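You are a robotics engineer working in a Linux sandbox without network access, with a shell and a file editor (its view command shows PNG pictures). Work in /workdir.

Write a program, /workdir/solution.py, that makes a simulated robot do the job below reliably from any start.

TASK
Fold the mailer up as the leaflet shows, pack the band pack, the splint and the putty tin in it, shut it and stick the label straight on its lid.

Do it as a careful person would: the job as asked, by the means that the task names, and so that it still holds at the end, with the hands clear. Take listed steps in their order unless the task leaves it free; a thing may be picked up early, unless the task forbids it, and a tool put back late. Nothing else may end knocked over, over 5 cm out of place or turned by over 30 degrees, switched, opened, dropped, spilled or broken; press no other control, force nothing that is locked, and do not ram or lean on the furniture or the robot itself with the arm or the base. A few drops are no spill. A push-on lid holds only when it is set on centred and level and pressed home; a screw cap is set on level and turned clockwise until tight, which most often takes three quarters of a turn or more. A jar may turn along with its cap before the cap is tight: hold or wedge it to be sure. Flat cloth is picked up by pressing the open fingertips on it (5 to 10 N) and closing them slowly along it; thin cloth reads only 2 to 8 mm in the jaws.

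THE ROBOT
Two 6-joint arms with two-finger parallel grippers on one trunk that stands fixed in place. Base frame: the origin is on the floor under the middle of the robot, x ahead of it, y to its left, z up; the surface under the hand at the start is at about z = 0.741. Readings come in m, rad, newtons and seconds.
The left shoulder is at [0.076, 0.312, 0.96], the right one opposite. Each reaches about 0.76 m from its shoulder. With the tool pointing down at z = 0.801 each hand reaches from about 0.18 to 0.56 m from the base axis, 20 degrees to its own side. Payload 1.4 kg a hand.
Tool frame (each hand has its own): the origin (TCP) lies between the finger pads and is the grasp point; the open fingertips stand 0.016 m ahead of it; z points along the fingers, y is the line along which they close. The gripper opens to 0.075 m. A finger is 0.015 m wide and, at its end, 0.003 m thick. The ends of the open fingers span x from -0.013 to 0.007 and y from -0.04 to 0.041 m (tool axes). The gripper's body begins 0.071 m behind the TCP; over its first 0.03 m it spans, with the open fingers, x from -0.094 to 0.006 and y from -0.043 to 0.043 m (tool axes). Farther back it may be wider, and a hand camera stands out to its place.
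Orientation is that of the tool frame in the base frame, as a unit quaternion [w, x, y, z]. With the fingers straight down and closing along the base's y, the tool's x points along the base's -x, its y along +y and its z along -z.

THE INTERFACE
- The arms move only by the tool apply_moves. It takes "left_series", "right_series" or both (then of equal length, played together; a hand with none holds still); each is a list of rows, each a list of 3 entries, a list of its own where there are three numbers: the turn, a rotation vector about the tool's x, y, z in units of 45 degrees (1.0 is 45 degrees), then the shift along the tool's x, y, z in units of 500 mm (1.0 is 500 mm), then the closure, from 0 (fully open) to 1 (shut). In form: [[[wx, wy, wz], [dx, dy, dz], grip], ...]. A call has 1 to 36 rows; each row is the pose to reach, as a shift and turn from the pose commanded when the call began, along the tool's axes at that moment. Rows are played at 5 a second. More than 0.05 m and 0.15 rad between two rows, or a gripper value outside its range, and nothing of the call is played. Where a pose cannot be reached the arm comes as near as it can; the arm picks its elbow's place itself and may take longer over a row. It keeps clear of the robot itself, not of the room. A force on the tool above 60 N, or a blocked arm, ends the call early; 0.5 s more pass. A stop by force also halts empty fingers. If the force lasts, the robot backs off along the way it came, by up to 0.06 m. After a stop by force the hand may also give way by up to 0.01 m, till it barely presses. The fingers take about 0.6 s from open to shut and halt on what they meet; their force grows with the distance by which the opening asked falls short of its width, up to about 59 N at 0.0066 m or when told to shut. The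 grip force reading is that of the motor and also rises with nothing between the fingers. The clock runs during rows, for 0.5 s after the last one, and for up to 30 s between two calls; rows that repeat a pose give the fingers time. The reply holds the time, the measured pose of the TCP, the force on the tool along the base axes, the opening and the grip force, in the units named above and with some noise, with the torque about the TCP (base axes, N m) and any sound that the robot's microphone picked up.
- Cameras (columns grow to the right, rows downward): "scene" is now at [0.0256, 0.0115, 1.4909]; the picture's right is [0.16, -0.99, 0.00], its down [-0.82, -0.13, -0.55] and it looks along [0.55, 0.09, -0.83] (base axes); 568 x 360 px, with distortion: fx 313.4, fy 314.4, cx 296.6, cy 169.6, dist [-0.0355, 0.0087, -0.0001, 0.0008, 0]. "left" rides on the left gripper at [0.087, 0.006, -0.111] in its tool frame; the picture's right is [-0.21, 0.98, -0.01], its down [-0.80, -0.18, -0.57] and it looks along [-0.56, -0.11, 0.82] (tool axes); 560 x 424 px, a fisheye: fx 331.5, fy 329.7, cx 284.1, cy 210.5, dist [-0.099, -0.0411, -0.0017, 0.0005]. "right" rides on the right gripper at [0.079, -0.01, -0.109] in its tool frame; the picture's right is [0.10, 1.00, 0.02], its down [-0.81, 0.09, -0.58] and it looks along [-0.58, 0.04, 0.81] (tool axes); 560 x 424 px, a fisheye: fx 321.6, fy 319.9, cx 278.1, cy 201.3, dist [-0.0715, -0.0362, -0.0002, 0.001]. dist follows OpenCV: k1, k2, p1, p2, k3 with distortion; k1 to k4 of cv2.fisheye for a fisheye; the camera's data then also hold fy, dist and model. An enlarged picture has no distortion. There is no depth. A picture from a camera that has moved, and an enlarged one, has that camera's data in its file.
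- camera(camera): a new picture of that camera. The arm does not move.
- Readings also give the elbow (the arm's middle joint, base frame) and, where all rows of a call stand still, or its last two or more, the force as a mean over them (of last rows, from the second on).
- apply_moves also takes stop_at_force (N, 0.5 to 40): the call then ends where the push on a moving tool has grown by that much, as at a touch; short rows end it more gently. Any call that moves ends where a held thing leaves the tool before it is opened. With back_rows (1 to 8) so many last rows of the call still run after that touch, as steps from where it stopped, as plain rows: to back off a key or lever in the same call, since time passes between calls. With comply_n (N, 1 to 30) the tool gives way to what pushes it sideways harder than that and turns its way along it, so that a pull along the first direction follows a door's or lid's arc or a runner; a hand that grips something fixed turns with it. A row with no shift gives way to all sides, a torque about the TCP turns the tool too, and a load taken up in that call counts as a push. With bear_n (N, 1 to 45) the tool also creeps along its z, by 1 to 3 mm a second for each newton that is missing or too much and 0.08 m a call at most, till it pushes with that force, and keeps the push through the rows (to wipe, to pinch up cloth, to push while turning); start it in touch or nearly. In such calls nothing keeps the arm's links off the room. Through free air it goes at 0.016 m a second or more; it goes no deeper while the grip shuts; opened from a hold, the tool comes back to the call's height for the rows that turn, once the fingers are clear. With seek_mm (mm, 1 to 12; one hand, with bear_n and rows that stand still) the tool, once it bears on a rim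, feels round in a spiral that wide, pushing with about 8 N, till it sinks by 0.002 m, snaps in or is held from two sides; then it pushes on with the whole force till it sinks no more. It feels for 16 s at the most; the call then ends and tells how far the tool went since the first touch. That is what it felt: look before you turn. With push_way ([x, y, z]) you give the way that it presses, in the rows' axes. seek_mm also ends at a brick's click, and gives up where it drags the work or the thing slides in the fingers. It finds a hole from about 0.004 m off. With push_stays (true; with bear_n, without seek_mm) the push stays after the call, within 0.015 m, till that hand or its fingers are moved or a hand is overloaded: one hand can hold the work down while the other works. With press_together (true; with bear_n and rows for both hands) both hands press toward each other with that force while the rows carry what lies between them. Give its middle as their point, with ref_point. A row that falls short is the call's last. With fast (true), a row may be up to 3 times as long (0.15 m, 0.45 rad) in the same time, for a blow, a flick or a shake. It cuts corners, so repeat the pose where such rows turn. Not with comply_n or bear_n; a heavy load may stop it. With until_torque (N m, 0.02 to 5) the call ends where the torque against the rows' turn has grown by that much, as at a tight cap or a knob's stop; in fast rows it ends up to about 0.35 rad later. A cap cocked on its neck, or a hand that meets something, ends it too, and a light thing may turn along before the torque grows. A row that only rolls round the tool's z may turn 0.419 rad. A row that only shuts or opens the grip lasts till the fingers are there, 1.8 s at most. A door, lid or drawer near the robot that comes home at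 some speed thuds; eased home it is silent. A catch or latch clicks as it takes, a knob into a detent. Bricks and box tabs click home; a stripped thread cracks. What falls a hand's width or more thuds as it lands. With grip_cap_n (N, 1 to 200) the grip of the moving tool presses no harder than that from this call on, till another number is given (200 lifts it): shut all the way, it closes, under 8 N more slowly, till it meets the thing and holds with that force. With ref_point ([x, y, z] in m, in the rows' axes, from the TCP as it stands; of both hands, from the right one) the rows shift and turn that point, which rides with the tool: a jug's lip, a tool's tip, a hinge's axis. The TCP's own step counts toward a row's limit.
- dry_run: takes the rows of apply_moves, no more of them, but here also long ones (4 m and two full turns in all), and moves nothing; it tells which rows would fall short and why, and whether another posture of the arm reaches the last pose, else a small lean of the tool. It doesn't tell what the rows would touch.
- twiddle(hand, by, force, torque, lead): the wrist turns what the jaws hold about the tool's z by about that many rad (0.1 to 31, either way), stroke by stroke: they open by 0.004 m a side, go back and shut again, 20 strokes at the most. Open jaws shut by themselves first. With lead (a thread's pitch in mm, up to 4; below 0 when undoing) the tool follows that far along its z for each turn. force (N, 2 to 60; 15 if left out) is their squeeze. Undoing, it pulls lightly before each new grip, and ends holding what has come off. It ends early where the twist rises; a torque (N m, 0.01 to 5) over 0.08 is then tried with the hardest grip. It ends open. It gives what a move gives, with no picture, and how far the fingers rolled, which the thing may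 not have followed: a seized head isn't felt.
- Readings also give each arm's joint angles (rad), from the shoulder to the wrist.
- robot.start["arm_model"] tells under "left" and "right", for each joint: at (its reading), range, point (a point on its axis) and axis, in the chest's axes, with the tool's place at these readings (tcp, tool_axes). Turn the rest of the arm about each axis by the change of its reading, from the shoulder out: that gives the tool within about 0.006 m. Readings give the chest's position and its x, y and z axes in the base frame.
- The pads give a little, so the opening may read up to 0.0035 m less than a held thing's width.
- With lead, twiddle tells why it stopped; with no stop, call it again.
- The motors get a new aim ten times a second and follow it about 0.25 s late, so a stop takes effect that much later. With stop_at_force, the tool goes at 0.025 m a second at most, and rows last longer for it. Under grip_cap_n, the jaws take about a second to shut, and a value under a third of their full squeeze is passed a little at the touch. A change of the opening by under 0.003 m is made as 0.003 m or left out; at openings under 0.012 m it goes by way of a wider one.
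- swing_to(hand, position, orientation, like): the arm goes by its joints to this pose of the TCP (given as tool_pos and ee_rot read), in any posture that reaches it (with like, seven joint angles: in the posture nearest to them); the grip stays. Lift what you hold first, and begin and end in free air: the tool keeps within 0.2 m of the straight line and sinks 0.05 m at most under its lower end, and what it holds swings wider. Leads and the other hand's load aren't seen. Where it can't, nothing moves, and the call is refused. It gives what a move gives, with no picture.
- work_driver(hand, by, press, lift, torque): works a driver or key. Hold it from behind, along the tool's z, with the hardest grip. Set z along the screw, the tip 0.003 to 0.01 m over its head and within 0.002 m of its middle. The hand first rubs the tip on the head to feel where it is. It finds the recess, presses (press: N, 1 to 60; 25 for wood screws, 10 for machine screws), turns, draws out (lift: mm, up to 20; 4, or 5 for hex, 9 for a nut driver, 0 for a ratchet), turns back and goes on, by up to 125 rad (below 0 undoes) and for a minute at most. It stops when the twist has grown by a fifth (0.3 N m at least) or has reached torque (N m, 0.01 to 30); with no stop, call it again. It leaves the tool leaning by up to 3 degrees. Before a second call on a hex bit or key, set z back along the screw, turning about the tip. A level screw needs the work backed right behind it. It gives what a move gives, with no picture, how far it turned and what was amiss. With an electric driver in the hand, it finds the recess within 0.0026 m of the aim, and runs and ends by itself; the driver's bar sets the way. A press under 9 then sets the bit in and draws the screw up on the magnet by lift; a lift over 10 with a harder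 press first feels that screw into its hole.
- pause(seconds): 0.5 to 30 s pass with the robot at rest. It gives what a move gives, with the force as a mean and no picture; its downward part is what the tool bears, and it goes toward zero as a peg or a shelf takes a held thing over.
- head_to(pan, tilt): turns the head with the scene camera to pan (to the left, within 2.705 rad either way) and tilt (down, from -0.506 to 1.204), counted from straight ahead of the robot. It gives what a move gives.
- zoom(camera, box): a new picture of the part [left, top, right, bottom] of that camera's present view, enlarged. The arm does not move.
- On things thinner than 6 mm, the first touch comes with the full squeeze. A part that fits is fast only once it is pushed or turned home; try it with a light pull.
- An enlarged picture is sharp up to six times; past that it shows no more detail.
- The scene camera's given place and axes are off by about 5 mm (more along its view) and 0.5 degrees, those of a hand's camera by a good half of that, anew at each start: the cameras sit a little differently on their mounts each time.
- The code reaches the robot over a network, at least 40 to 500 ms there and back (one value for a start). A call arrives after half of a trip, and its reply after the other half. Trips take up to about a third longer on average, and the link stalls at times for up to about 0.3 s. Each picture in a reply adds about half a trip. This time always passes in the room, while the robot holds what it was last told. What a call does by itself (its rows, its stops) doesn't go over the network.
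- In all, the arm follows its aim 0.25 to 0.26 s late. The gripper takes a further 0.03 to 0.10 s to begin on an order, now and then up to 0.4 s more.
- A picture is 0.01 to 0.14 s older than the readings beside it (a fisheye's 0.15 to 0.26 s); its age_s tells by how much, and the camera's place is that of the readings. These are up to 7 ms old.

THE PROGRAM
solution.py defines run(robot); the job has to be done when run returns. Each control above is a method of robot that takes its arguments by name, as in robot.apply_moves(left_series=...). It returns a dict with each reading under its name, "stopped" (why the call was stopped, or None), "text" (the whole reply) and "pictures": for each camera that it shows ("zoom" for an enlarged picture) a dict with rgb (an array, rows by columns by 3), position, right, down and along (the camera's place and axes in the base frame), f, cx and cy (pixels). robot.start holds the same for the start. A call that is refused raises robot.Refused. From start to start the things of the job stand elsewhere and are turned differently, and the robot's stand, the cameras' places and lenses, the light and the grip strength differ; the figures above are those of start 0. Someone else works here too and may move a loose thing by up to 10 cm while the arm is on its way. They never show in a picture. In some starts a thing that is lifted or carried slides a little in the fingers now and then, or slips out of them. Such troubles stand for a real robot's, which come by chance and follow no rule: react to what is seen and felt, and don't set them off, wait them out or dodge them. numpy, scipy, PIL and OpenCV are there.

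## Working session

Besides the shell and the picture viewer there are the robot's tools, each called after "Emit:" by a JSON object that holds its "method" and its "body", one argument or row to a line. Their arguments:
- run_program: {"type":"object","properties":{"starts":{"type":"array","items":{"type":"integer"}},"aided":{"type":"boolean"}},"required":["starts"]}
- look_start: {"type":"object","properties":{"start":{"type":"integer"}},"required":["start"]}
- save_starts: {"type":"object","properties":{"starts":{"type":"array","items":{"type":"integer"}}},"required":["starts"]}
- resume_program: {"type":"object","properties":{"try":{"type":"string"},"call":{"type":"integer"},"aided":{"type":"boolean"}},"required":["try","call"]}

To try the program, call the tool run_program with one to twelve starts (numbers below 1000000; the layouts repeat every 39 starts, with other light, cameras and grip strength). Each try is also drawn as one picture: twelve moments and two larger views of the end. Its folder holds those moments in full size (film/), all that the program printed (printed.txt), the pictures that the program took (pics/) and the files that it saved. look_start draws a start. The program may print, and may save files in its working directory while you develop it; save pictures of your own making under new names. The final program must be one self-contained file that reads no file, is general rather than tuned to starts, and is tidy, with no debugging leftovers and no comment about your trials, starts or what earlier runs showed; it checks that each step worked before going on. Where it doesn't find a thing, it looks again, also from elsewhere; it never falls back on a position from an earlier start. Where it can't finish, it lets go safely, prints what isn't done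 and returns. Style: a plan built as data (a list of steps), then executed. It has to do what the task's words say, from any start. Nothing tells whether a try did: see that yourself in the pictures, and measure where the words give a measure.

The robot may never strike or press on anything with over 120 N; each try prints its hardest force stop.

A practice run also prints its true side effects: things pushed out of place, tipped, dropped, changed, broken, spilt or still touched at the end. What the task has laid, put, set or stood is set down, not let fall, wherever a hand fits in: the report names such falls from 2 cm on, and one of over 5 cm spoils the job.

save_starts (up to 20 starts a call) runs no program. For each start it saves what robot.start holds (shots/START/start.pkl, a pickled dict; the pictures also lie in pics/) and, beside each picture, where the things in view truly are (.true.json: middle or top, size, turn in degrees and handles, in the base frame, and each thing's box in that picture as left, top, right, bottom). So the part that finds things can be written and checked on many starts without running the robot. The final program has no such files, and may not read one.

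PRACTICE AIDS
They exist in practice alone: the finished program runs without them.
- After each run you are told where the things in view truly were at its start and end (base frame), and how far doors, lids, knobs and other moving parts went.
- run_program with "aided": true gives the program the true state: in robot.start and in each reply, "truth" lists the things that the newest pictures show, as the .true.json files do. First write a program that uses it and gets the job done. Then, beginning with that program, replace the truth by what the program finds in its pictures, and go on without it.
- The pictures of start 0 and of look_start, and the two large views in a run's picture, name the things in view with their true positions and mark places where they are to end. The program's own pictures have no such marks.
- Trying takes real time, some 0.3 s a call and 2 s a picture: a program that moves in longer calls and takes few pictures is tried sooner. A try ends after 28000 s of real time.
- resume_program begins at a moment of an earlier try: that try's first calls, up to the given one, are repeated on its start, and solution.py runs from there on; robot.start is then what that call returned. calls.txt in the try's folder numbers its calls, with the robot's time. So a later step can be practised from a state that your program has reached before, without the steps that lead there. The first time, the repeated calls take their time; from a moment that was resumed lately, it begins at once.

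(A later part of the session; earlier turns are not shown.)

```bash
cd /workdir && cat src/slide.py src/fold.py
```

```text
# ---------------------------------------------------------------- sliding the blank

def slide(bench, goal):
    """Presses on the flat blank with the shut tips of both hands and slides it to a pose."""
    frames, paths = blend(bench.mailer, goal, np.linspace(0, 1, 5)), {}
    for hand in HANDS:
        spot = np.array([SIDE[hand] * 135, 0, 3])
        stop = touch(spot, EZ, near(2, -EZ, 40), force=-8 * EZ)
        stops = [replace(stop, poses=inverse(bench.mailer) @ frame @ stop.poses, grasps=1e3 * np.arange(len(stop.costs)))
                 for frame in frames]
        poses = bench.plan(hand, stops).poses
        bench.travel(hand, pose(None, 0.02 * EZ) @ poses[0])
        ways = unit(np.gradient(apply(frames, spot * MM), axis=0))
        paths[hand] = ([poses[0], pushing(hand, poses[0], stop.force)]
                       + [pushing(hand, T, stop.force + 3.6 * way) for T, way in zip(poses, ways)]
                       + [pushing(hand, poses[-1], stop.force), poses[-1], pose(None, 0.025 * EZ) @ poses[-1]])
    bench.rig.move(paths, 0.06)
    bench.mailer = goal


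# ---------------------------------------------------------------- strokes that fold

LEANS = (42, 30, 18, 8)


def prising(panel, hinge, out, radius, top, push, lift, tilt):
    """Stops that raise a flat flap: a finger lands beside its edge, pushes on it and takes it up by friction."""
    hinge, crease = np.array([*hinge, 0.0]), np.cross(out, EZ)
    tilts = np.tile(np.arange(-42, 43, 7), 2)
    costs = ((tilts - tilt) / (20 if tilt else 40)) ** 2
    # The pad stands almost upright, and its lower corner leads: else it is a ramp that rides over the card.
    turns = (rot(np.outer(np.sign(tilts), EZ) * -6 * DEG) @ rot(-crease * 6 * DEG) @ rot(np.outer(tilts, out) * DEG)
             @ np.repeat([axes(-EZ, crease), axes(-EZ, -crease)], len(tilts) // 2, 0))

    def stop(angle, reach, push=0.0, up=0.0, height=0.0, speed=0.08):
        return touch(hinge + rot(crease * angle * DEG) @ out * reach + EZ * height, EZ, lambda _: costs,
                     out, turns, closure=0, force=up * EZ - push * rot(crease * 0.7 * angle * DEG) @ out,
                     without=(panel,), speed=speed, grasps=1e3 * np.arange(len(turns)))

    return ([stop(0, radius + 8, height=18), stop(0, radius + 8), stop(0, radius + 8, 0, -4),
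             stop(0, radius + 1, 7.5, -4.5, speed=0.035), stop(0, radius + 1, push, -2, speed=0.04),
             stop(0, radius + 1, push, 0, speed=0.02)]
            + [stop(a, radius + 1, push, lift * min(1, a / 12), speed=0.01 + a / 2000) for a in np.linspace(0, top, 6)[1:]]
            + [stop(top - 8, radius + 2, speed=0.15), stop(top - 15, radius + 18)])


def crease_push(panel, angles, radius, length=200):
    """About the force that holds a panel at its angle, at a distance (mm) from a crease of some length."""
    return folded(angles)[panel][:3, 2] * (0.45 + 0.006 * angles[panel]) * length / radius


def shovel_turns(way, spread=(-20, -10, 0, 10, 20), slopes=(27, 33)):
    """Orientations in which the lower finger is a flat wedge that points along a level way."""
    return np.array([axes(heading * math.cos(slope * DEG) - EZ * math.sin(slope * DEG), side * np.cross(heading, EZ))
                     for heading in rot(np.outer(spread, EZ) * DEG) @ unit(way) for slope in slopes for side in (1, -1)])


def eased(stops):
    """The same stops backwards, with the push fading out."""
    return [replace(stop, force=np.array(stop.force) * share)
            for stop, share in zip(stops[::-1], np.linspace(0.7, 0, len(stops)))]


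def back_lifting(hand):
    """Stops that slide the lower of the open fingers under a wing, up to its crease, and lift lid and back wall."""
    s = SIDE[hand]
    more = dict(closure=0, without=("lid", f"{hand} wing"))
    entry = [touch((s * x, 192, z), EZ, near(2, (-s, 0, 0), 50), -EZ, shovel_turns((-s, 0.2, 0)),
                   force=-s * push * EX, speed=0.05, **more)
             for x, z, push in ((162, 22, 0), (158, 1, 0), (120, 1, 0), (101, 1, 1.5))]

    def stop(angle, x=98):
        angles = {"back": angle, "lid": 5 + angle / 20}
        place, across = folded(angles)["lid"], rot(EX * min(angle, 100) * DEG) @ EZ
        return touch(apply(place, np.array([s * x, 192, 0]) * MM) / MM, -place[:3, 2],
                     both(near(2, (-s, 0.1, -0.4), 36), near(1, across, 50, True)), -across,
                     angles=angles, force=crease_push("back", angles, 130), **more)

    lift = [stop(angle) for angle in (10, 22, 36, 52, 70, 88, 104, 122)]
    return entry + lift + eased([stop(54, 170)] + lift[3:-1])


def back_pressing(hand, now, over):
    """Stops that bend the standing back wall far over with shut fingers, so that it springs back upright."""
    def stop(angle, off=0):
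        angles = {"back": angle, "lid": 2}
        x, y = np.interp(angle, (55, 100), (80, 25)), np.interp(angle, (45, 100), (185, 134))
        return behind("lid", SIDE[hand] * x, y, angles, near(2, (-SIDE[hand], 0, -1), 75), off, speed=0.05,
                      force=crease_push("back", angles, y - 62) * np.clip((angle - now) / 50, 0, 1))

    way = [stop(now, 25)] + [stop(angle) for angle in np.linspace(now, over, 6)]
    return way + eased([stop(88, 25)] + [stop(angle) for angle in np.linspace(88, over, 5)[:-1]])


def leaning(out, lean, skews=(-12, 0, 12)):
    """Orientations whose fingers close across a crease and lean outward from it, with their costs."""
    crease, tilts = np.cross(out, EZ), np.tile(np.arange(-56, 57, 8), 2)
    turns = (rot(-crease * lean * DEG) @ rot(np.outer(tilts, out) * DEG)
             @ np.repeat([axes(-EZ, crease), axes(-EZ, -crease)], len(tilts) // 2, 0))
    return (np.vstack([rot(EZ * skew * DEG) @ turns for skew in skews]),
            np.concatenate([(tilts / 45) ** 2 + abs(skew) / 30 for skew in skews]))


def rearing(panel, edge, out, way, back, lean, length):
    """Stops that put a leaning finger under the raised edge of a panel and take it through a list of creases.

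    back: the creases on the way back, as the card follows the finger. length: of the crease, in mm.
    """
    crease, (turns, costs) = np.cross(out, EZ), leaning(out, lean)
    costs += ((42 - lean) / 45) ** 2

    def stop(angles, off=0.0, high=0.0):
        place, slope = folded(angles)[panel], sum(angles.values())
        point = apply(place, np.array([*edge, 0]) * MM) / MM - 17 * rot(crease * max(slope, 90 - lean) * DEG) @ out
        point = np.maximum(point, (-np.inf, -np.inf, 1)) + off * out + high * EZ
        rise = min(90 - slope, lean + 12) * DEG
        size = (0.45 + 0.006 * max(angles.values())) * length / np.interp(slope + lean, (70, 90), (40, 46))
        size *= np.clip((slope - sum(way[0].values())) / 20, 0, 1) / math.sin(slope * DEG + rise)
        return touch(point, EZ if slope < 40 else -place[:3, 2], lambda _: costs, out, turns, angles=angles,
                     force=size * (EZ * math.sin(rise) - out * math.cos(rise)), without=tuple(angles), speed=0.05,
                     closure=closure_for(np.interp(slope, (60, 120), (75, 40))))

    return ([stop(way[0], 22, 20), stop(way[0], 14)] + [stop(angles) for angles in way]
            + eased([stop(back[-1], 20, 5)] + [stop(angles) for angles in back[::-1]]))


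def front_turning(x, now, over, lean):
    way, back = np.linspace(now, over, 9), np.linspace(over, 88, 5)[1:]
    return rearing("front", (x, -124.5), -EY, *([{"front": a} for a in part] for part in (way, back)), lean, 200)


def ear_turning(ear, angles, over):
    """Stops that swing an ear far into the box with shut fingers."""
    hand, wall, _ = ear.split()
    now = angles[ear]

    def stop(angle, off=0):
        then = {**angles, ear: angle}
        y = np.interp(angle, (0, 70, 130), (73, 79, 71)) * (1 if wall == "back" else -1)
        return behind(ear, SIDE[hand] * 146, y, then, near(2, (-SIDE[hand], 0.2, -1.2), 60),
                      off, force=crease_push(ear, then, 46, 57) * np.clip((angle - now) / 50, 0, 1), speed=0.05)

    way = [stop(now, 16)] + [stop(angle) for angle in np.linspace(now, over, 7)]
    return way + eased([stop(75, 20)] + [stop(angle) for angle in np.linspace(75, over, 5)[:-1]])


def ear_pressing(ear, angles):
    """Stops that set shut fingertips across an ear's top edge and draw it down to the floor: its wall stands upright."""
    hand, wall, _ = ear.split()
    turns = TURNS[(np.abs(TURNS[:, 0, 0]) > 0.75) & (np.abs(TURNS[:, 2, 0]) < 0.2) & (TURNS[:, 2, 2] < -0.5)]

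    def stop(angle, high=0.0, press=0.0):
        place = folded({**angles, wall: angle})[ear]
        point = apply(place, np.array([SIDE[hand] * 125, 120 if wall == "back" else -120, 1.5]) * MM) / MM
        return touch(point + high * EZ, EZ, both(near(2, -EZ, 70), near(0, EX, 45, True)), None, turns, angles={wall: angle}, force=-press * EZ,
                     without=(ear,), speed=0.04, grasps=1e3 * np.arange(len(turns)))

    now = angles[wall]
    return [stop(now, 22), stop(now, 0, 2), stop(now, 0, 6), stop(92, 0, 8), stop(88, 3), stop(86, 25)]


def side_panels(hand):
    return tuple(f"{hand} {name}" for name in ("outer", "top", "inner", "front ear", "back ear"))


def side_angles(hand, outer, rolled):
    """The creases of a side wall whose inner part is rolled so far."""
    top = np.interp(rolled, (0, 68, 117, 180), (0, 54, 78, 90))
    return dict(zip(side_panels(hand), (outer, top, rolled - top)))


def side_rolling(hand, y, angles):
    """Stops that roll the inner wall over with one finger, while the other bears up the outer wall."""
    s, outer, inner = SIDE[hand], f"{hand} outer", f"{hand} inner"
    now = np.array([angles[outer], angles[f"{hand} top"] + angles[inner]])

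    def stop(raised, rolled, off=0):
        then = side_angles(hand, raised, rolled)
        places = folded(then)
        high, radius = np.interp(rolled, (90, 170), (46, 27)), np.interp(raised + rolled, (120, 200, 260), (20, 34, 38))
        point = apply(places[inner], np.array([s * (173.1 + radius), y, -off]) * MM) / MM
        span = point - apply(places[outer], np.array([s * (103.2 + high), y, 0]) * MM) / MM
        turns, costs = leaning(s * EX, min(50, math.atan2(span[2], -s * span[0]) / DEG), (0,))
        share = np.clip((raised - now[0]) / (88 - now[0]), 0, 1)
        return touch(point, -places[inner][:3, 2], lambda _: costs, -s * EX, turns, angles=then, speed=0.03,
                     closure=closure_for(min(46, np.linalg.norm(span)) + off), without=side_panels(hand),
                     force=share * np.array([-2.4 * s, 0, -np.interp(raised + rolled, (150, 200, 270), (0, 3, 1.5))]))

    upright = 86, max(now[1], 98)
    way = [*np.linspace(now, upright, 4), *np.linspace(upright, (88, 152), 4)[1:]]
    return [stop(*now, 20)] + [stop(*pair) for pair in way]


def side_seating(hand, stations):
    """Stops with the jaws astride the rolled wall: the inner finger pushes it outward and the palm presses its ridge."""
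    s, turns = SIDE[hand], axes((0.04 * SIDE[hand], 0.71, -0.7), (0.03 * SIDE[hand], -1, -1))[None]
    return [touch((s * x, y, z), -s * EX, None, -s * EX, turns, angles=side_angles(hand, 90, 180), speed=0.05,
                  closure=closure_for(opening), without=side_panels(hand), force=(s * push, 0.15 * press, -press),
                  at=PALM if press > 5 else TIP) for x, y, z, opening, push, press in stations]


def side_raising(hand, angles, lean):
    outer, rolled = angles[f"{hand} outer"], angles[f"{hand} top"] + angles[f"{hand} inner"]
    way = [(outer, rolled), *np.linspace((outer + 10, rolled + 10), (86, rolled + 25), 5), (88, 70)]
    back = np.linspace((88, 60), (46, 36), 4)
    return rearing(f"{hand} inner", (SIDE[hand] * 233.7, 0), SIDE[hand] * EX,
                   *([side_angles(hand, *pair) for pair in part] for part in (way, back)), lean, 70)


# ---------------------------------------------------------------- steps that fold

def prise(bench, hand, panel, hinge, out, radius, top, lift, spots, attempt, tilt=0):
    stroke = bench.plan(hand, prising(panel, hinge, out, radius, top, min(6 + 2 * lift + 1.5 * attempt, 16), lift, tilt))
    bench.hold(spots, stroke, press=25)
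    for _ in range(2):
        bench.play(bench.begin(stroke)[:-2])
        caught = np.linalg.norm(bench.short_of(stroke[:-2])) < 0.024
        if caught:
            bench.settle(stroke[:-2], 3, 2)
            bench.rig.wait(3)
        bench.play(stroke[-2:])
        if caught:
            return


def bend_over(bench, stroke, dwell=8):
    """Plays a stroke, staying a while before its last five stops, so that the crease takes the bend."""
    bench.play(stroke[:-5])
    bench.settle(stroke[:-5])
    bench.rig.wait(dwell)
    bench.play(stroke[-5:])
    bench.angles.update(stroke.stops[-1].angles)


def raise_back(bench, attempt):
    hand, angles = "left", bench.angles
    s = SIDE[hand]
    if angles["back"] > 40:
        stroke = bench.plan(hand, back_pressing(hand, angles["back"], 149))
        bench.hold([(-s * 120, -15), (-s * 135, -15)], stroke)
        bend_over(bench, bench.begin(stroke))
    elif angles[f"{hand} wing"] > 8:
        stroke = bench.plan(hand, back_lifting(hand))
        bench.hold([(-s * 55, 0), (-s * 72, 5), (-s * 120, 0)], stroke, press=25)
        bend_over(bench, bench.begin(stroke), 5)
    else:
        prise(bench, hand, f"{hand} wing", (s * 92.2, 192), s * EX, 53.5, 35, 2.7, [(-s * 45, 195), (-s * 45, 175)], attempt)


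def raise_front(bench, attempt):
    hand, now = "left", bench.angles["front"]
    s = SIDE[hand]
    if now > 8:
        stroke = bench.plan(hand, *(front_turning(s * 32, now, 149, lean) for lean in LEANS))
        bench.hold([(-s * x, 25) for x in (20, 40, 60, 120)], stroke)
        bend_over(bench, bench.begin(stroke))
    else:
        prise(bench, hand, "front", (-s * 26, -61.5), -EY, 63, 45, 4.2, [(-s * x, 10) for x in (56, 64, 72, 82)], attempt, -s * 42)


def fold_ear(bench, attempt, ear):
    hand = ear.split()[0]
    stroke = bench.plan(hand, ear_turning(ear, bench.angles, 142))
    bench.hold([(-SIDE[hand] * x, 0) for x in (30, 55, 75)], stroke, press=14)
    bend_over(bench, bench.begin(stroke), 5)


def raise_side(bench, attempt, hand):
    s, angles = SIDE[hand], bench.angles
    spots = [(-s * x, 0) for x in (25, 45)]
    if angles[f"{hand} top"] + angles[f"{hand} inner"] > 8:
        stroke = bench.plan(hand, *(side_raising(hand, angles, lean) for lean in LEANS))
        bench.hold(spots, stroke, press=18)
        bend_over(bench, bench.begin(stroke), 5)
    else:
        prise(bench, hand, f"{hand} inner", (s * 170, 0), s * EX, 63.7, 52, 2.4, spots, attempt)


def roll_side(bench, attempt, hand, presses=()):
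    """Rolls the inner wall into the box and presses on its ridge with these forces, till its tabs click."""
    way_in = side_seating(hand, [(86, 30, 30, 34, 3.5, 2), (95, 33, 22, 20, 4, 2), (95, 33, 17, 15, 5, 6)])
    way_out = side_seating(hand, [(95, 33, 19, 18, 1, 0), (82, 30, 30, 44, 0, 0), (78, 24, 100, 70, 0, 0)])
    if not presses:
        way_in, way_out = way_in[:1], way_out[1:]
    stroke = bench.plan(hand, side_rolling(hand, 24, bench.angles) + way_in + way_out)
    bench.hold([(-SIDE[hand] * x, y) for x in (25, 45, 10) for y in (0, 25)], stroke, press=18)
    bench.play(bench.begin(stroke)[:-len(way_out)])
    bench.rig.heard = ""
    with contextlib.suppress(Trouble):
        for stop in side_seating(hand, [(95, 33, 17, wide, 6, press) for press in presses for wide in (11, 14.5)]):
            if "click" not in bench.rig.heard:
                bench.play(Stroke(hand, [stop], bench.mailer @ stop.poses))
    bench.play(stroke[-len(way_out):])
    bench.angles.update(side_angles(hand, *((90, 180) if "click" in bench.rig.heard else (52, 105))))


def stand_walls(bench, attempt):
    for wall in ("front", "back"):
        if bench.angles[wall] < 85:
            stroke = bench.plan("right", ear_pressing(f"right {wall} ear", bench.angles))
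            bench.play(bench.begin(stroke)[:-2])
            bench.rig.wait(3)
            bench.play(stroke[-2:])
            bench.angles[wall] = 86


def lock_side(bench, attempt, hand):
    if min(bench.angles["front"], bench.angles["back"]) < 84.5 and attempt % 2 == 0:
        stand_walls(bench, attempt)
    else:
        roll_side(bench, attempt, hand, (12, 18, 23, 28, 10, 22, 32, 40))
```

```bash
cd /workdir && cat src/shut.py exp/e41.py exp/e19.py; cat tools/fake.py; python3 - <<'E'
import json
for t in json.load(open('shots/12/pics/000_scene.true.json')) if isinstance(json.load(open('shots/12/pics/000_scene.true.json')),list) else json.load(open('shots/12/pics/000_scene.true.json')).values():
    if isinstance(t,dict) and not t['name'].startswith('mailer '): print(t)
    elif isinstance(t,list):
        for u in t:
            if isinstance(u,dict) and not u['name'].startswith('mailer '): print(u)
E
```

```text
# ---------------------------------------------------------------- shutting the lid

def flap_spot(hand, flap, radius):
    """A place of the flat blank (mm) on a flap of the lid, so far from its crease."""
    return (SIDE[hand] * 20, 244 + radius) if flap == "tuck" else (SIDE[hand] * (92.2 + radius), 186)


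def flap_bending(hand, flap, angles):
    """Stops that take a flap of the standing lid by its faces and bend it forward."""
    s, now = SIDE[hand], angles[flap]
    over, press = (82, 5) if flap == "tuck" else (100, 2)
    rest = 0.62 * (over - 12)
    skews = np.arange(20, 71, 10)

    def stop(angle, opening=0, back=0):
        grasp = astride(flap, *flap_spot(hand, flap, 20), {**angles, flap: angle}, [angle], 270 - s * skews,
                        closure=closure_for(opening), force=(0, 0, 0 if opening else -press), speed=0.08)
        return replace(grasp, poses=grasp.poses @ pose(None, -back * MM * EZ), costs=np.tile((skews / 30 - 1.6) ** 2, 2))

    return ([stop(now, 40, 65), stop(now, 40), stop(now)] + [stop(angle) for angle in np.linspace(now, over, 6)[1:]]
            + [stop(0.78 * over), stop(rest), stop(rest, 40), stop(rest, 40, 5), stop(rest, 40, 65)])


def flap_nipping(hand, flap, angles):
    """Stops that roll a bent flap over with one finger and nip it flat against the lid."""
    lid, now = folded(angles)["lid"][:3, :3], angles[flap]
    inward, out = lid[:, 2], lid @ np.cross(EZ, PANELS[flap][2])

    def stop(angle, off=0):
        then = {**angles, flap: angle}
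        place = folded(then)[flap]
        point = apply(place, np.array([*flap_spot(hand, flap, 38), 0]) * MM) / MM + off * out
        opening = 38 * math.sin(max(angle, 90) * DEG) + np.interp(angle, (110, 135, 170), (16, 7, 2))
        like = both(near(2, -out, 70), near(1, inward, np.interp(angle, (90, 150), (30, 17)), True))
        push = np.interp(angle, (now, now + 40, 130, 170), (0, 1, 0.8, 0)) * (5 if flap == "tuck" else 3.2)
        return touch(point, -place[:3, 2], like, inward, angles=then, closure=closure_for(opening), speed=0.04,
                     without=(flap, "lid"), force=-push * out)

    way = [stop(now, 22)] + [stop(angle) for angle in np.linspace(now, 172, 7)]
    return way + eased([stop(95, 30)] + [stop(angle) for angle in (95, 115, 135, 155)])


def work_flaps(bench, *strokes):
    strokes = [bench.begin(stroke) for stroke in strokes]
    for part, dwell in ((slice(2), 0.5), (slice(2, -5), 6), (slice(-5, -2), 0.5)):
        bench.play(*(stroke[part] for stroke in strokes))
        bench.rig.wait(dwell)
    bench.play(*(stroke[-2:] for stroke in strokes))
    for stroke in strokes:
        flap = stroke.stops[-1].without[0]
        bench.angles[flap] = stroke.stops[-1].angles[flap]


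def bend_wings(bench, attempt):
    """Bends both wings at once: their twists on the box then cancel."""
    work_flaps(bench, *(bench.plan(hand, flap_bending(hand, f"{hand} wing", bench.angles)) for hand in HANDS))


def fold_tuck(bench, attempt):
    stops = flap_nipping if bench.angles["tuck"] > 30 else flap_bending
    work_flaps(bench, bench.plan("left", stops("left", "tuck", bench.angles)))


def fold_wing(bench, attempt, hand):
    s, angles = SIDE[hand], bench.angles
    stroke = bench.plan(hand, flap_nipping(hand, f"{hand} wing", angles))
    grasps = [astride("front", -s * x, -96, angles, [angles["front"]], 90 - s * np.arange(0, 41, 10)) for x in (0, 20, 40)]
    bench.clamp(either(grasps), stroke, press=18)
    work_flaps(bench, stroke)


def lid_lowering(hand, angles):
    """Stops that lower the lid by its fold: one finger pushes the lid, the other guides the tuck behind the front wall."""
    x, flaps = SIDE[hand] * 25, ("lid", "tuck", "front", "left wing", "right wing")

    def stop(angle, wider=0, guide=0.0, press=0.0, high=0):
        then, lean = {**angles, "lid": angle}, np.interp(angle, (0, 70, 90), (-12, 38, 15))
        place, slant = folded(then)["lid"], min(angle - lean, 34) * DEG
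        opening = 26 / math.cos(slant)
        point = apply(place, np.array([x, 231 - opening * math.sin(slant), 0]) * MM) / MM
        turns, costs = leaning(-EY, lean, (0,))
        return touch(point + high * (EZ - 0.25 * place[:3, 2]), -place[:3, 2], lambda _: costs, EY, turns, angles=then,
                     closure=closure_for(opening + wider), force=place[:3, :3] @ (0, -guide, press), without=flaps, speed=0.05)

    return ([stop(angles["lid"], 12, high=40), stop(angles["lid"], 12, high=14)]
            + [stop(angle, 0, 3.5, 2 * bool(k)) for k, angle in enumerate(np.linspace(angles["lid"], 73, 7))]
            + [stop(75, 30, 0, 3), stop(84, 30, 0, 5), stop(90, 30, 0, 10), stop(90, 30), stop(90, 30, high=40)])


def shut_lid(bench, attempt):
    stroke = bench.plan("left", lid_lowering("left", bench.angles))
    bench.play(bench.begin(stroke)[:-2])
    bench.rig.wait(3)
    bench.play(stroke[-2:])
    bench.angles["lid"] = 90
@guarded
def run(robot):
    b=stored_bench(robot,TRAY+'Lw=102 Rw=101 tuck=98 lid=90');A=b.angles
    t=TRUTH['label'];log({k:v for k,v in t.items() if k!='box'});log([ (n,{k:v for k,v in t.items() if k in('centre','size','yaw')}) for n,t in TRUTH.items() if 'goal' in n])
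    L=level(*t['centre'],t['yaw']*DEG);p=apply(inverse(b.mailer),t['centre'])/MM
    shot(b,p,50)
    e=apply(inverse(b.mailer)@L,[0,-.04,0])/MM
    eye(b,'right',e,(-1,0.5,-0.35),0.2,170)
    eye(b,'right',e,(0.2,1,-0.7),0.2,170)
    robot.zoom(camera='scene',box=[120,0,340,130])
def run(robot):
    b=stored_bench(robot);A=b.angles
    if A['front']<3 and b.mailer[0,3]>.4:
        for _ in range(2): slide(b,level(.38,.04,b.mailer[2,3],-90*DEG));look(b,'slid') if not FAKE else b.step_back()
    for f in (dict(front=15),dict(front=88),{}):
        if A['front']<75: raise_front(b,0);look(b,'front',**f)
    for f in (dict(left_wing=15),dict(back=64),dict(back=88)):
        if A['back']<75 and A['front']>70: raise_back(b,0);look(b,'back',**f)
    VERB[0]=3
    for e in ('left back ear','left front ear','right back ear','right front ear'):
        if A[e]<60 and A['front']>70 and A['back']>70: fold_ear(b,0,e);look(b,e,**{e:80})
"""kinematic stand-in for the robot: catches code errors and planning failures offline"""
import sys,pickle,os,time,numpy as np
os.chdir('/workdir/tmp');sys.path.insert(0,'/workdir')
import solution as S
class Fake:
    class Refused(Exception): pass
    def __init__(s,st):
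        s.start=pickle.load(open(f'../shots/{st}/start.pkl','rb'));import json
        T={}
        for c in ['scene','right','left']:
            for t in json.load(open(f'../shots/{st}/pics/000_{c}.true.json'))['things']: T[t['name']]=t
        T['mailer'].update(eval(os.environ.get('M','{}')));s.start['truth']=[t for t in T.values() if 'now' not in t];s.T={h:S.read_pose(s.start,h) for h in S.HANDS};s.t=0;s.g={h:0 for h in S.HANDS}
    def reply(s):
        r=dict(s.start);r.update(text='',stopped=None,time_s=s.t,truth=[])
        for h in S.HANDS: r[h+'_tool_pos']=s.T[h][:3,3].tolist();r[h+'_ee_rot']=S.quaternion(s.T[h]);r[h+'_opening']=0.075*(1-s.g[h])
        return r
    def apply_moves(s,**k):
        for h in S.HANDS:
            if h+'_series' in k:
                A=s.T[h];rows=k[h+'_series'];assert len(rows)<=36
                for w,d,g in rows:
                    B=A@S.pose(S.rot(np.array(w)*45*S.DEG),np.array(d)*0.5);a,b=S.gap(s.T[h],B);assert a<=0.05 and b<=0.15,(a,b);s.T[h]=B;s.g[h]=g
        s.t+=len(rows)*0.2+0.5;return s.reply()
    def pause(s,seconds): s.t+=seconds;return s.reply()
    def zoom(s,**k): return s.reply()
    def camera(s,**k): return s.reply()
S.FAKE=True
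S.Bench.short_of=lambda b,s:np.zeros(3)
_lg=S.Bench.let_go
def lg(b,h):
    if h in b.holds: b.rig.move({h:[b.holds[h][0]]},0.2)
    _lg(b,h)
S.Bench.let_go=lg
t=time.time()
try: S.run(Fake(int(sys.argv[1])))
finally: print(open('log.txt').read()[-int(os.environ.get('N',3000)):],'cpu',time.time()-t)
{'name': 'mailer', 'centre': [0.45, 0.119, 0.736], 'size': [0.206, 0.123, 0.003], 'yaw': -84.0, 'tilt': 0, 'foot_top_z': [0.734, 0.737], 'box': [224, 163, 299, 206]}
{'name': 'band pack', 'centre': [0.473, -0.23, 0.743], 'size': [0.083, 0.049, 0.018], 'yaw': -16.0, 'tilt': 0, 'foot_top_z': [0.734, 0.753], 'box': [372, 163, 396, 195]}
{'name': 'splint', 'centre': [0.573, 0.466, 0.744], 'size': [0.067, 0.04, 0.019], 'yaw': 74.0, 'tilt': 0, 'foot_top_z': [0.734, 0.753], 'box': [139, 136, 167, 154]}
{'name': 'putty tin', 'centre': [0.482, 0.424, 0.743], 'size': [0.052, 0.052, 0.018], 'yaw': 27.0, 'tilt': 0, 'foot_top_z': [0.734, 0.752], 'box': [149, 162, 169, 179]}
{'name': 'label', 'centre': [0.66, -0.149, 0.809], 'size': [0.11, 0.092, 0.0], 'yaw': -109.0, 'tilt': 0, 'foot_top_z': [0.808, 0.81], 'box': [363, 116, 373, 130]}
```

```bash
cd /workdir && cat > src/label.py <<'E'


# ---------------------------------------------------------------- the label
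# Its frame: origin in its middle, x along its long side, y from the edge that overhangs the feeder to the far one.

LABEL = np.array([110, 92])


def label_peeling(frame, skews):
    """Stops that take the label's overhanging edge by its faces and peel it off the feeder."""
    sides = (1, -1)

    def stop(slope, raised=0, opening=0, back=0, high=0, speed=0.05):
        turns = np.array([rot(-EX * slope * DEG) @ axes(z, s * np.cross(EZ, z)) for s in sides for z in rot(np.outer(skews, EZ) * DEG) @ EY])
        point = EY * LABEL[1] / 2 - rot(-EX * raised * DEG) @ EY * (LABEL[1] - 14) + high * EZ
        poses = frame @ pose(turns, point * MM - turns @ TIP) @ pose(None, -back * MM * EZ)
        return Stop(poses, np.tile((np.array(skews) / 30) ** 2, 2), closure=closure_for(opening), without=("feeder",),
                    speed=speed, grasps=1e3 * np.arange(len(turns)))

    return ([stop(10, 0, 30, 45), stop(10, 0, 30), stop(10)]
            + [stop(10 + angle * 0.8, angle, speed=0.03) for angle in (10, 20, 30)] + [stop(30, 30, high=60)])
E
sed -i 's#src/shut.py#src/shut.py src/label.py#' b.sh
cat > exp/e42.py <<'E'
def lab(tag):
    t=TRUTH['label'];log('  label',tag,{k:v for k,v in t.items() if k not in('box','name')})
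@guarded
def run(robot):
    b=stored_bench(robot,TRAY+'Lw=102 Rw=101 tuck=98 lid=90');A=b.angles
    t=TRUTH['label'];L=level(*t['centre'],t['yaw']*DEG);F=inverse(b.mailer)@L;p=F[:3,3]/MM
    st=b.plan('right',label_peeling(F,(-30,-15,0,15,30)))
    st=b.begin(st);b.play(st[:1]);b.home_in('right',st.poses[0]);peek(b,'right',p,250);lab('at')
    b.rig.grip('right',1);peek(b,'right',p,250);lab('shut')
    for k in range(2,6):
        b.play(st[k:k+1]);shot(b,p,60);lab(k)
    peek(b,'right',b.tip('right'),250)
    eye(b,'left',b.tip('right')+[0,30,-20],(1,0.2,-0.2),0.25,150);lab('eye')
E
export M="dict(centre=[.41,.04,.736],yaw=-90)"; sh f.sh e42
```

```text
   plan z+1+9-2 x-9+1+0; z+1+9-2 x-9+1+0; z+0+8-4 x-9+1+1; z+0+8-4 x-9+1+1;
   plan z+5+5-5 x-7+4-4;
 cpu 0.08551621437072754
```

Emit:
{"method": "resume_program", "body": {
  "try": "093",
  "call": 344,
  "aided": true
}}

```text
refused: try: one of 083_start12, 084_start12, 085_start12, 086_start12, 087_start12, 088_start12, 089_start12, 090_start12, 091_start12, 092_start12, 093_start12, 094_start12
```

```bash
cd /workdir && N=30 W=190 sh l.sh 4 0.7 8
```

```text
{'name': 'label', 'centre': [0.66, -0.149, 0.809], 'size': [0.11, 0.092, 0.0], 'yaw': -109.0, 'tilt': 0, 'foot_top_z': [0.808, 0.81]}
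[]
   plan z-4+4-6 x+7-1-6;
   plan z-3+6-6 x-8-4+0;
```

View /workdir/tmp/m.jpg

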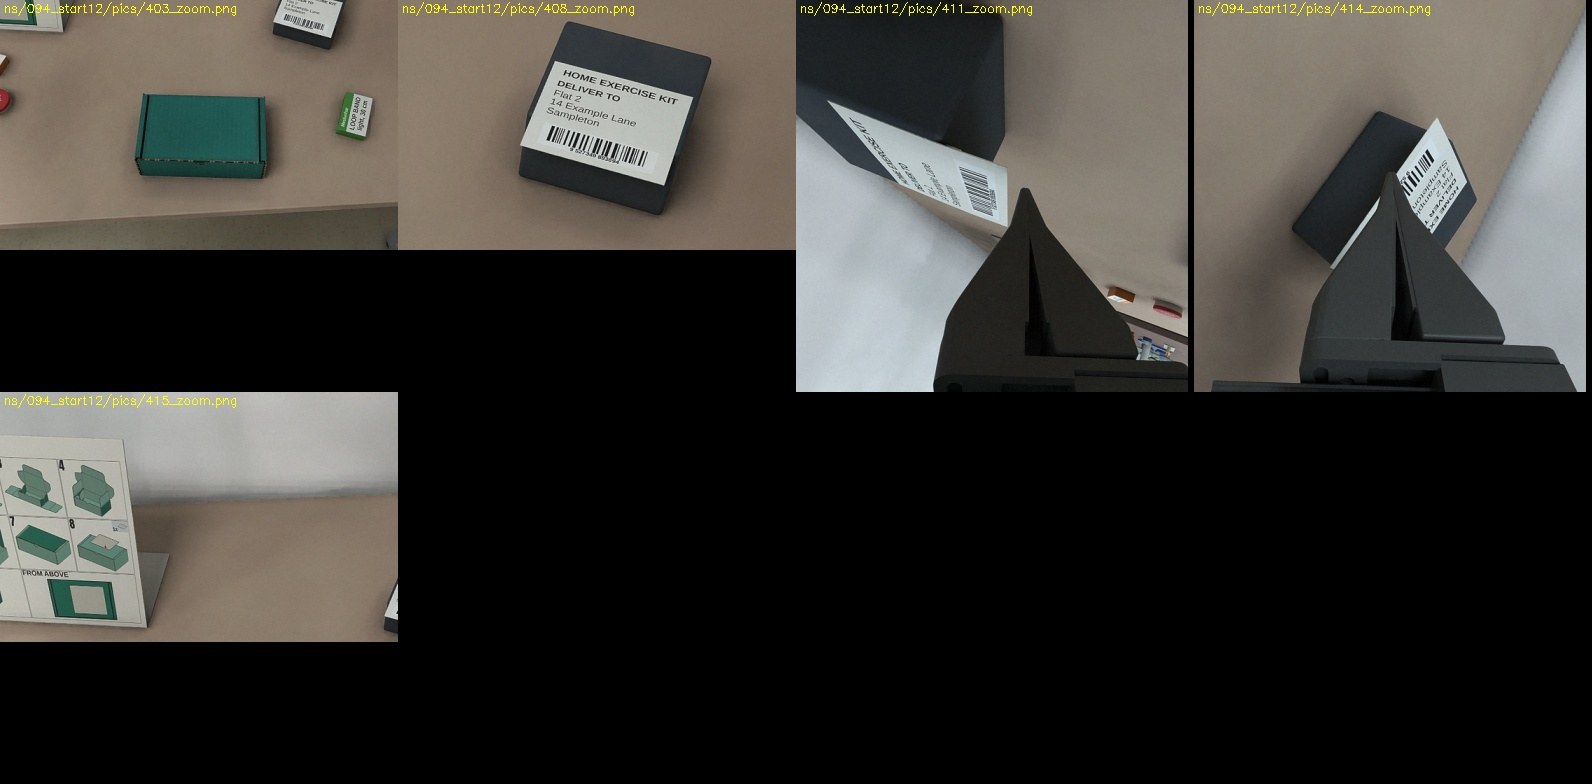

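Emit:
{"method": "resume_program", "body": {
  "try": "093_start12",
  "call": 344,
  "aided": true
}}

```text
start 12: the program crashed; ended at 947 s after 4 calls; force stops 0; side effects: none; picture: runs/095_start12/film.png
truly, at the start (base frame, m): mailer middle [0.45, 0.119, 0.736], turned -84.0 degrees; band pack middle [0.473, -0.23, 0.743], turned -16.0 degrees; mailer inside top [0.454, 0.119, 0.737], turned -84.0 degrees; splint middle [0.573, 0.466, 0.744], turned 74.0 degrees; putty tin middle [0.482, 0.424, 0.743], turned 27.0 degrees; label middle [0.66, -0.149, 0.809], turned -109.0 degrees; mailer right front ear middle [0.372, -0.017, 0.736], turned to -0.0 degrees (shut 90.0, open 0.0); mailer right wall top middle [0.468, -0.05, 0.736], turned to 0.0 degrees (shut 90.0, open 0.0); mailer right inner wall middle [0.472, -0.084, 0.736], turned to 0.0 degrees (shut 90.0, open 0.0); mailer right outer wall middle [0.464, -0.015, 0.736], turned to 0.0 degrees (shut 90.0, open 0.0); mailer front wall middle [0.358, 0.109, 0.736], turned to 0.0 degrees (shut 90.0, open 0.0); mailer right back ear middle [0.555, 0.002, 0.736], turned to 0.0 degrees (shut 90.0, open 0.0); mailer back wall middle [0.543, 0.129, 0.736], turned to -0.0 degrees (shut 90.0, open 0.0); mailer left front ear middle [0.346, 0.236, 0.736], turned to -0.0 degrees (shut 90.0, open 0.0); mailer left inner wall middle [0.429, 0.322, 0.736], turned to 0.0 degrees (shut 90.0, open 0.0); mailer right lid wing middle [0.647, 0.024, 0.736], turned to 0.0 degrees (shut 90.0, open 0.0)
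truly, at the end (base frame, m): band pack middle [0.473, -0.23, 0.743], turned -16.0 degrees; splint middle [0.573, 0.466, 0.744], turned 74.0 degrees; putty tin middle [0.482, 0.424, 0.743], turned 27.0 degrees; label middle [0.66, -0.149, 0.809], turned -109.0 degrees; mailer left wall top middle [0.411, 0.14, 0.799], turned to 80.7 degrees (shut 90.0, open 0.0); mailer left outer wall middle [0.411, 0.143, 0.767], turned to 89.6 degrees (shut 90.0, open 0.0); mailer left inner wall middle [0.411, 0.136, 0.769], turned to 98.6 degrees (shut 90.0, open 0.0); mailer left lid wing middle [0.411, 0.127, 0.775], turned to 102.0 degrees (shut 90.0, open 0.0)
truly, parts that move: mailer right front ear turns from 90 (shut) to 0 (open) degrees: -0 at the start, -0 to -0 on the way, -0 at the end; mailer right wall top turns from 90 (shut) to 0 (open) degrees: 0 at the start, 0 to 0 on the way, 0 at the end; mailer right inner wall turns from 90 (shut) to 0 (open) degrees: 0 at the start, 0 to 0 on the way, 0 at the end; mailer right outer wall turns from 90 (shut) to 0 (open) degrees: 0 at the start, 0 to 0 on the way, 0 at the end; mailer front wall turns from 90 (shut) to 0 (open) degrees: 0 at the start, 0 to 0 on the way, 0 at the end; mailer right back ear turns from 90 (shut) to 0 (open) degrees: 0 at the start, 0 to 0 on the way, 0 at the end; mailer back wall turns from 90 (shut) to 0 (open) degrees: -0 at the start, -0 to -0 on the way, -0 at the end; mailer left front ear turns from 90 (shut) to 0 (open) degrees: -0 at the start, -0 to -0 on the way, -0 at the end
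Traceback (most recent call last):
  File "solution.py", line 1465, in run
    try: f(robot)
         ~^^^^^^^
  File "solution.py", line 1511, in run
    b=stored_bench(robot,TRAY+'Lw=102 Rw=101 tuck=98 lid=90');A=b.angles
  File "solution.py", line 1424, in stored_bench
    b=Bench(rig);sync(b);return b
                 ~~~~^^^
  File "solution.py", line 1395, in sync
    b.mailer=true_mailer();b.angles.update(TRUE_ANGLES)
             ~~~~~~~~~~~^^
  File "solution.py", line 1391, in true_mailer
    m=TRUTH['mailer'];z=m['centre'][2]-0.0015
      ~~~~~^^^^^^^^^^
KeyError: 'mailer'
```

```bash
cd /workdir && N=30 W=190 sh l.sh 4 0.7 8
```

```text
(no output)
```

View /workdir/tmp/m.jpg

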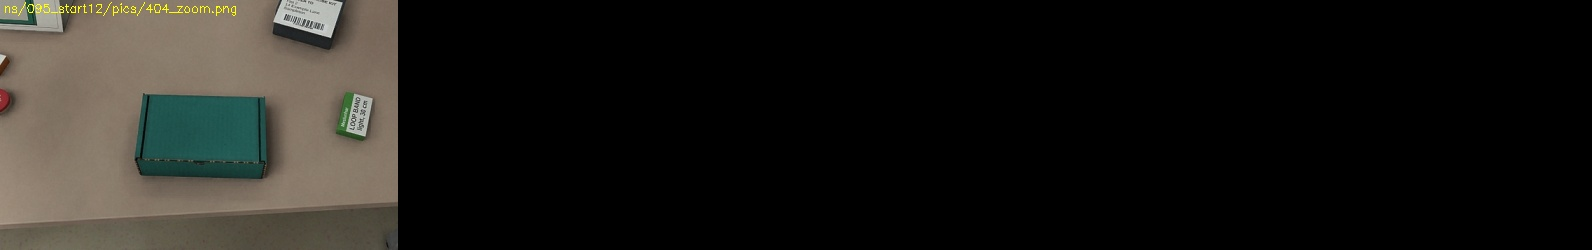

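```bash
cd /workdir && sed -i "s/^    b=stored_bench(robot,TRAY+'Lw=102/    TRUTH['mailer']=dict(centre=[.411,.040,.736],yaw=-90,tilt=0,foot_top_z=[.734,.737])\n&/" exp/e42.py && sh b.sh e42
```

```text
(no output)
```

Emit:
{"method": "resume_program", "body": {
  "try": "093_start12",
  "call": 344,
  "aided": true
}}

```text
start 12: the program ran to its end; ended at 974 s after 24 calls; force stops 0; side effects: kit label is still touched; picture: runs/096_start12/film.png
truly, at the start (base frame, m): mailer middle [0.45, 0.119, 0.736], turned -84.0 degrees; band pack middle [0.473, -0.23, 0.743], turned -16.0 degrees; mailer inside top [0.454, 0.119, 0.737], turned -84.0 degrees; splint middle [0.573, 0.466, 0.744], turned 74.0 degrees; putty tin middle [0.482, 0.424, 0.743], turned 27.0 degrees; label middle [0.66, -0.149, 0.809], turned -109.0 degrees; mailer right front ear middle [0.372, -0.017, 0.736], turned to -0.0 degrees (shut 90.0, open 0.0); mailer right wall top middle [0.468, -0.05, 0.736], turned to 0.0 degrees (shut 90.0, open 0.0); mailer right inner wall middle [0.472, -0.084, 0.736], turned to 0.0 degrees (shut 90.0, open 0.0); mailer right outer wall middle [0.464, -0.015, 0.736], turned to 0.0 degrees (shut 90.0, open 0.0); mailer front wall middle [0.358, 0.109, 0.736], turned to 0.0 degrees (shut 90.0, open 0.0); mailer right back ear middle [0.555, 0.002, 0.736], turned to 0.0 degrees (shut 90.0, open 0.0); mailer back wall middle [0.543, 0.129, 0.736], turned to -0.0 degrees (shut 90.0, open 0.0); mailer left front ear middle [0.346, 0.236, 0.736], turned to -0.0 degrees (shut 90.0, open 0.0); mailer left inner wall middle [0.429, 0.322, 0.736], turned to 0.0 degrees (shut 90.0, open 0.0); mailer right lid wing middle [0.647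, 0.024, 0.736], turned to 0.0 degrees (shut 90.0, open 0.0)
truly, at the end (base frame, m): mailer middle [0.411, 0.04, 0.736], turned -90.0 degrees; band pack middle [0.473, -0.23, 0.743], turned -16.0 degrees; splint middle [0.573, 0.466, 0.744], turned 74.0 degrees; putty tin middle [0.482, 0.424, 0.743], turned 27.0 degrees; label middle [0.633, -0.156, 0.822], turned -107.0 degrees; label feeder middle [0.664, -0.168, 0.774], turned -107.0 degrees; mailer back wall middle [0.472, 0.04, 0.767], turned to 91.2 degrees (shut 90.0, open 0.0); mailer right wall top middle [0.411, -0.06, 0.799], turned to 78.7 degrees (shut 90.0, open 0.0); mailer right outer wall middle [0.411, -0.063, 0.767], turned to 89.7 degrees (shut 90.0, open 0.0); mailer right inner wall middle [0.411, -0.056, 0.769], turned to 100.5 degrees (shut 90.0, open 0.0); mailer lid middle [0.411, 0.04, 0.797], turned to 89.9 degrees (shut 90.0, open 0.0); mailer left wall top middle [0.411, 0.14, 0.799], turned to 80.7 degrees (shut 90.0, open 0.0); mailer left inner wall middle [0.411, 0.136, 0.769], turned to 98.6 degrees (shut 90.0, open 0.0); mailer left outer wall middle [0.411, 0.143, 0.767], turned to 89.6 degrees (shut 90.0, open 0.0); mailer tuck flap middle [0.357, 0.04, 0.769], turned to 98.5 degrees (shut 90.0, open 0.0); mailer front wall middle [0.349, 0.04, 0.767], turned to 89.4 degrees (shut 90.0, open 0.0)
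truly, parts that move: mailer right front ear turns from 90 (shut) to 0 (open) degrees: -0 at the start, -0 to -0 on the way, -0 at the end; mailer right wall top turns from 90 (shut) to 0 (open) degrees: 0 at the start, 0 to 78.7 on the way, 78.7 at the end; mailer right inner wall turns from 90 (shut) to 0 (open) degrees: 0 at the start, 0 to 100.5 on the way, 100.5 at the end; mailer right outer wall turns from 90 (shut) to 0 (open) degrees: 0 at the start, 0 to 89.7 on the way, 89.7 at the end; mailer front wall turns from 90 (shut) to 0 (open) degrees: 0 at the start, 0 to 89.4 on the way, 89.4 at the end; mailer right back ear turns from 90 (shut) to 0 (open) degrees: 0 at the start, 0 to 0 on the way, 0 at the end; mailer back wall turns from 90 (shut) to 0 (open) degrees: -0 at the start, -0 to 91.2 on the way, 91.2 at the end; mailer left front ear turns from 90 (shut) to 0 (open) degrees: -0 at the start, -0 to -0 on the way, -0 at the end
```

```bash
cd /workdir && N=30 W=190 sh l.sh 4 0.7 8
```

```text
   plan z+1+9-2 x-9+1+0; z+1+9-2 x-9+1+0; z+0+8-4 x-9+1+1; z+0+8-4 x-9+1+1;
[954s]   1/1 lag[-0 5 4]: r tip[179 214 71] F[-0 -0 -2] o30  M[411, 40, 736] -90 t0 | B=91 F=89 Lbe~90 Lfe~90 Li=99 Lo~90 Lt=81 Lw=102 Rbe~90 Rfe~90 Ri=100 Ro=90 Rt=79 Rw=101 lid=90 tuck=98
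  label at {'centre': [0.66, -0.149, 0.809], 'size': [0.11, 0.092, 0.0], 'yaw': -109.0, 'tilt': 0, 'foot_top_z': [0.808, 0.81]}
  label shut {'centre': [0.661, -0.149, 0.812], 'size': [0.11, 0.092, 0.0], 'yaw': -109.0, 'tilt': 0, 'foot_top_z': [0.808, 0.815]}
[961s]   1/1 lag[0 -0 5]: r tip[179 220 83] F[-3 12 -7] o0  M[411, 40, 736] -90 t0 | B=91 F=89 Lbe~90 Lfe~90 Li=99 Lo=90 Lt=81 Lw~102 Rbe~90 Rfe~90 Ri=100 Ro=90 Rt=79 Rw~101 lid=90 tuck=98
  label 2 {'centre': [0.66, -0.149, 0.814], 'size': [0.11, 0.092, 0.0], 'yaw': -109.0, 'tilt': 0, 'foot_top_z': [0.808, 0.82]}
[962s]   1/1 lag[2 5 15]: r tip[178 219 86] F[-1 11 -9] o0  M[411, 40, 736] -90 t0 | B=91 F=89 Lbe~90 Lfe~90 Li=99 Lo=90 Lt=81 Lw~102 Rbe~90 Rfe~90 Ri=100 Ro=90 Rt=79 Rw~101 lid=90 tuck=98
  label 3 {'centre': [0.659, -0.15, 0.816], 'size': [0.11, 0.092, 0.0], 'yaw': -109.0, 'tilt': 0, 'foot_top_z': [0.808, 0.825]}
[964s]   1/1 lag[3 9 25]: r tip[179 220 89] F[-2 11 -10] o0  M[411, 40, 736] -90 t0 | B=91 F=89 Lbe~90 Lfe~90 Li=99 Lo=90 Lt=81 Lw~102 Rbe~90 Rfe~90 Ri=100 Ro=90 Rt=79 Rw~101 lid=90 tuck=98
  label 4 {'centre': [0.66, -0.15, 0.818], 'size': [0.11, 0.092, 0.0], 'yaw': -109.0, 'tilt': 0, 'foot_top_z': [0.808, 0.829]}
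[967s]   1/1 lag[-5 34 81]: r tip[187 194 93] F[1 2 -8] o0  M[411, 40, 736] -90 t0 | B=91 F=89 Lbe~90 Lfe~90 Li=99 Lo=90 Lt=81 Lw~102 Rbe~90 Rfe~90 Ri=100 Ro=90 Rt=79 Rw~101 lid=90 tuck=98
  label 5 {'centre': [0.633, -0.156, 0.822], 'size': [0.11, 0.092, 0.0], 'yaw': -107.0, 'tilt': 2, 'foot_top_z': [0.808, 0.835]}
   plan z+5+5-5 x-7+4-4;
  label eye {'centre': [0.633, -0.156, 0.822], 'size': [0.11, 0.092, 0.0], 'yaw': -107.0, 'tilt': 2, 'foot_top_z': [0.808, 0.835]}
```

View /workdir/tmp/m.jpg

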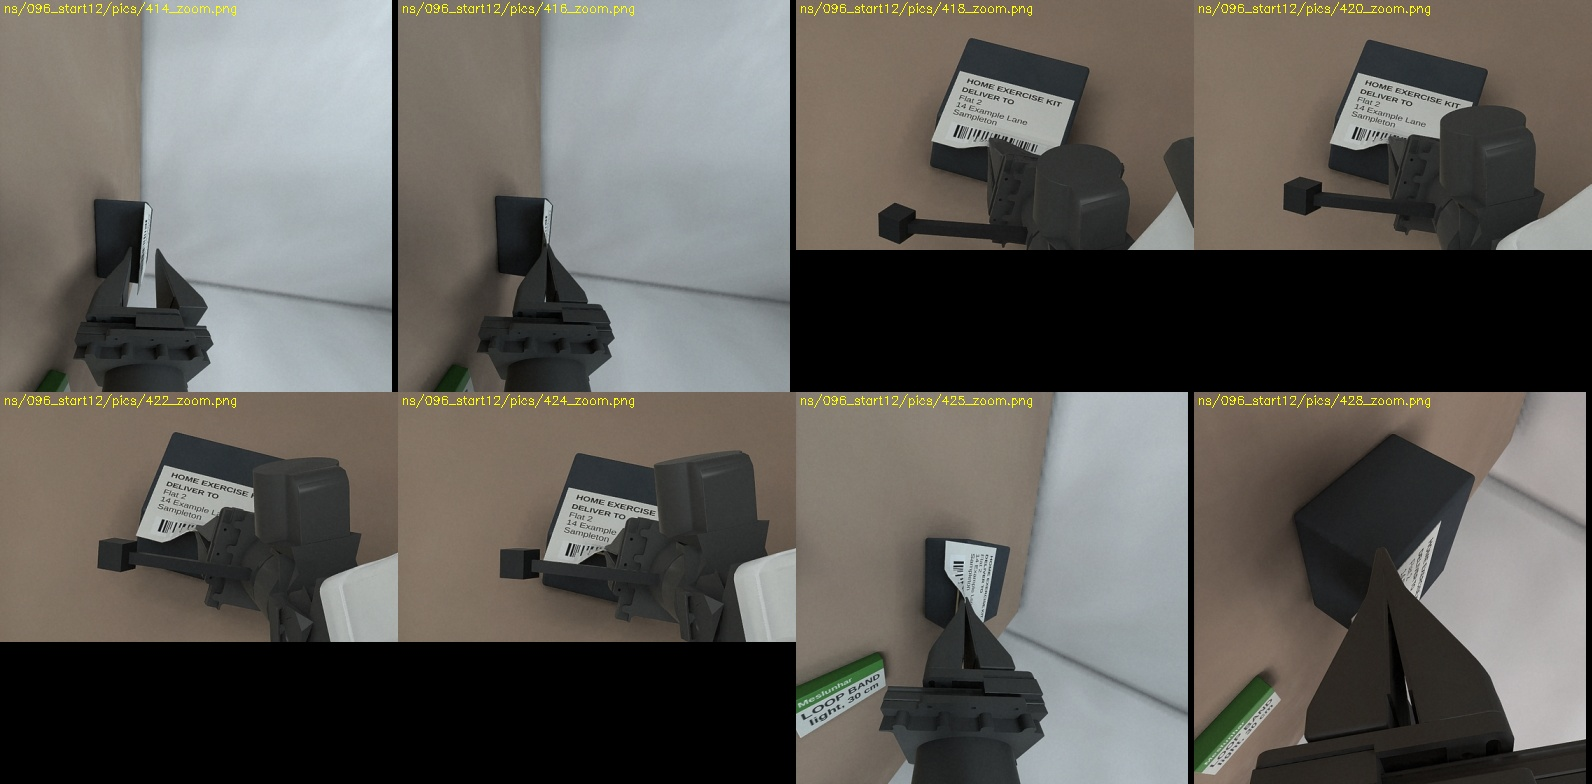

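```bash
cd /workdir && python3 - <<'E'
import cv2,numpy as np
d='runs/096_start12/pics/'
def c(n,x0,y0,x1,y1):
    im=cv2.imread(d+n);return cv2.resize(im[y0:y1,x0:x1],(520,520),interpolation=cv2.INTER_CUBIC)
d2=c('414_zoom.png',110,260,270,420),c('425_zoom.png',160,190,340,370),c('424_zoom.png',40,70,280,310)
d='runs/094_start12/pics/'
e=c('411_zoom.png',130,160,350,380),c('414_zoom.png',120,140,420,440),c('408_zoom.png',150,10,470,330)
cv2.imwrite('tmp/m.jpg',np.vstack([np.hstack(d2),np.hstack(e)]))
E
```

```text
(no output)
```

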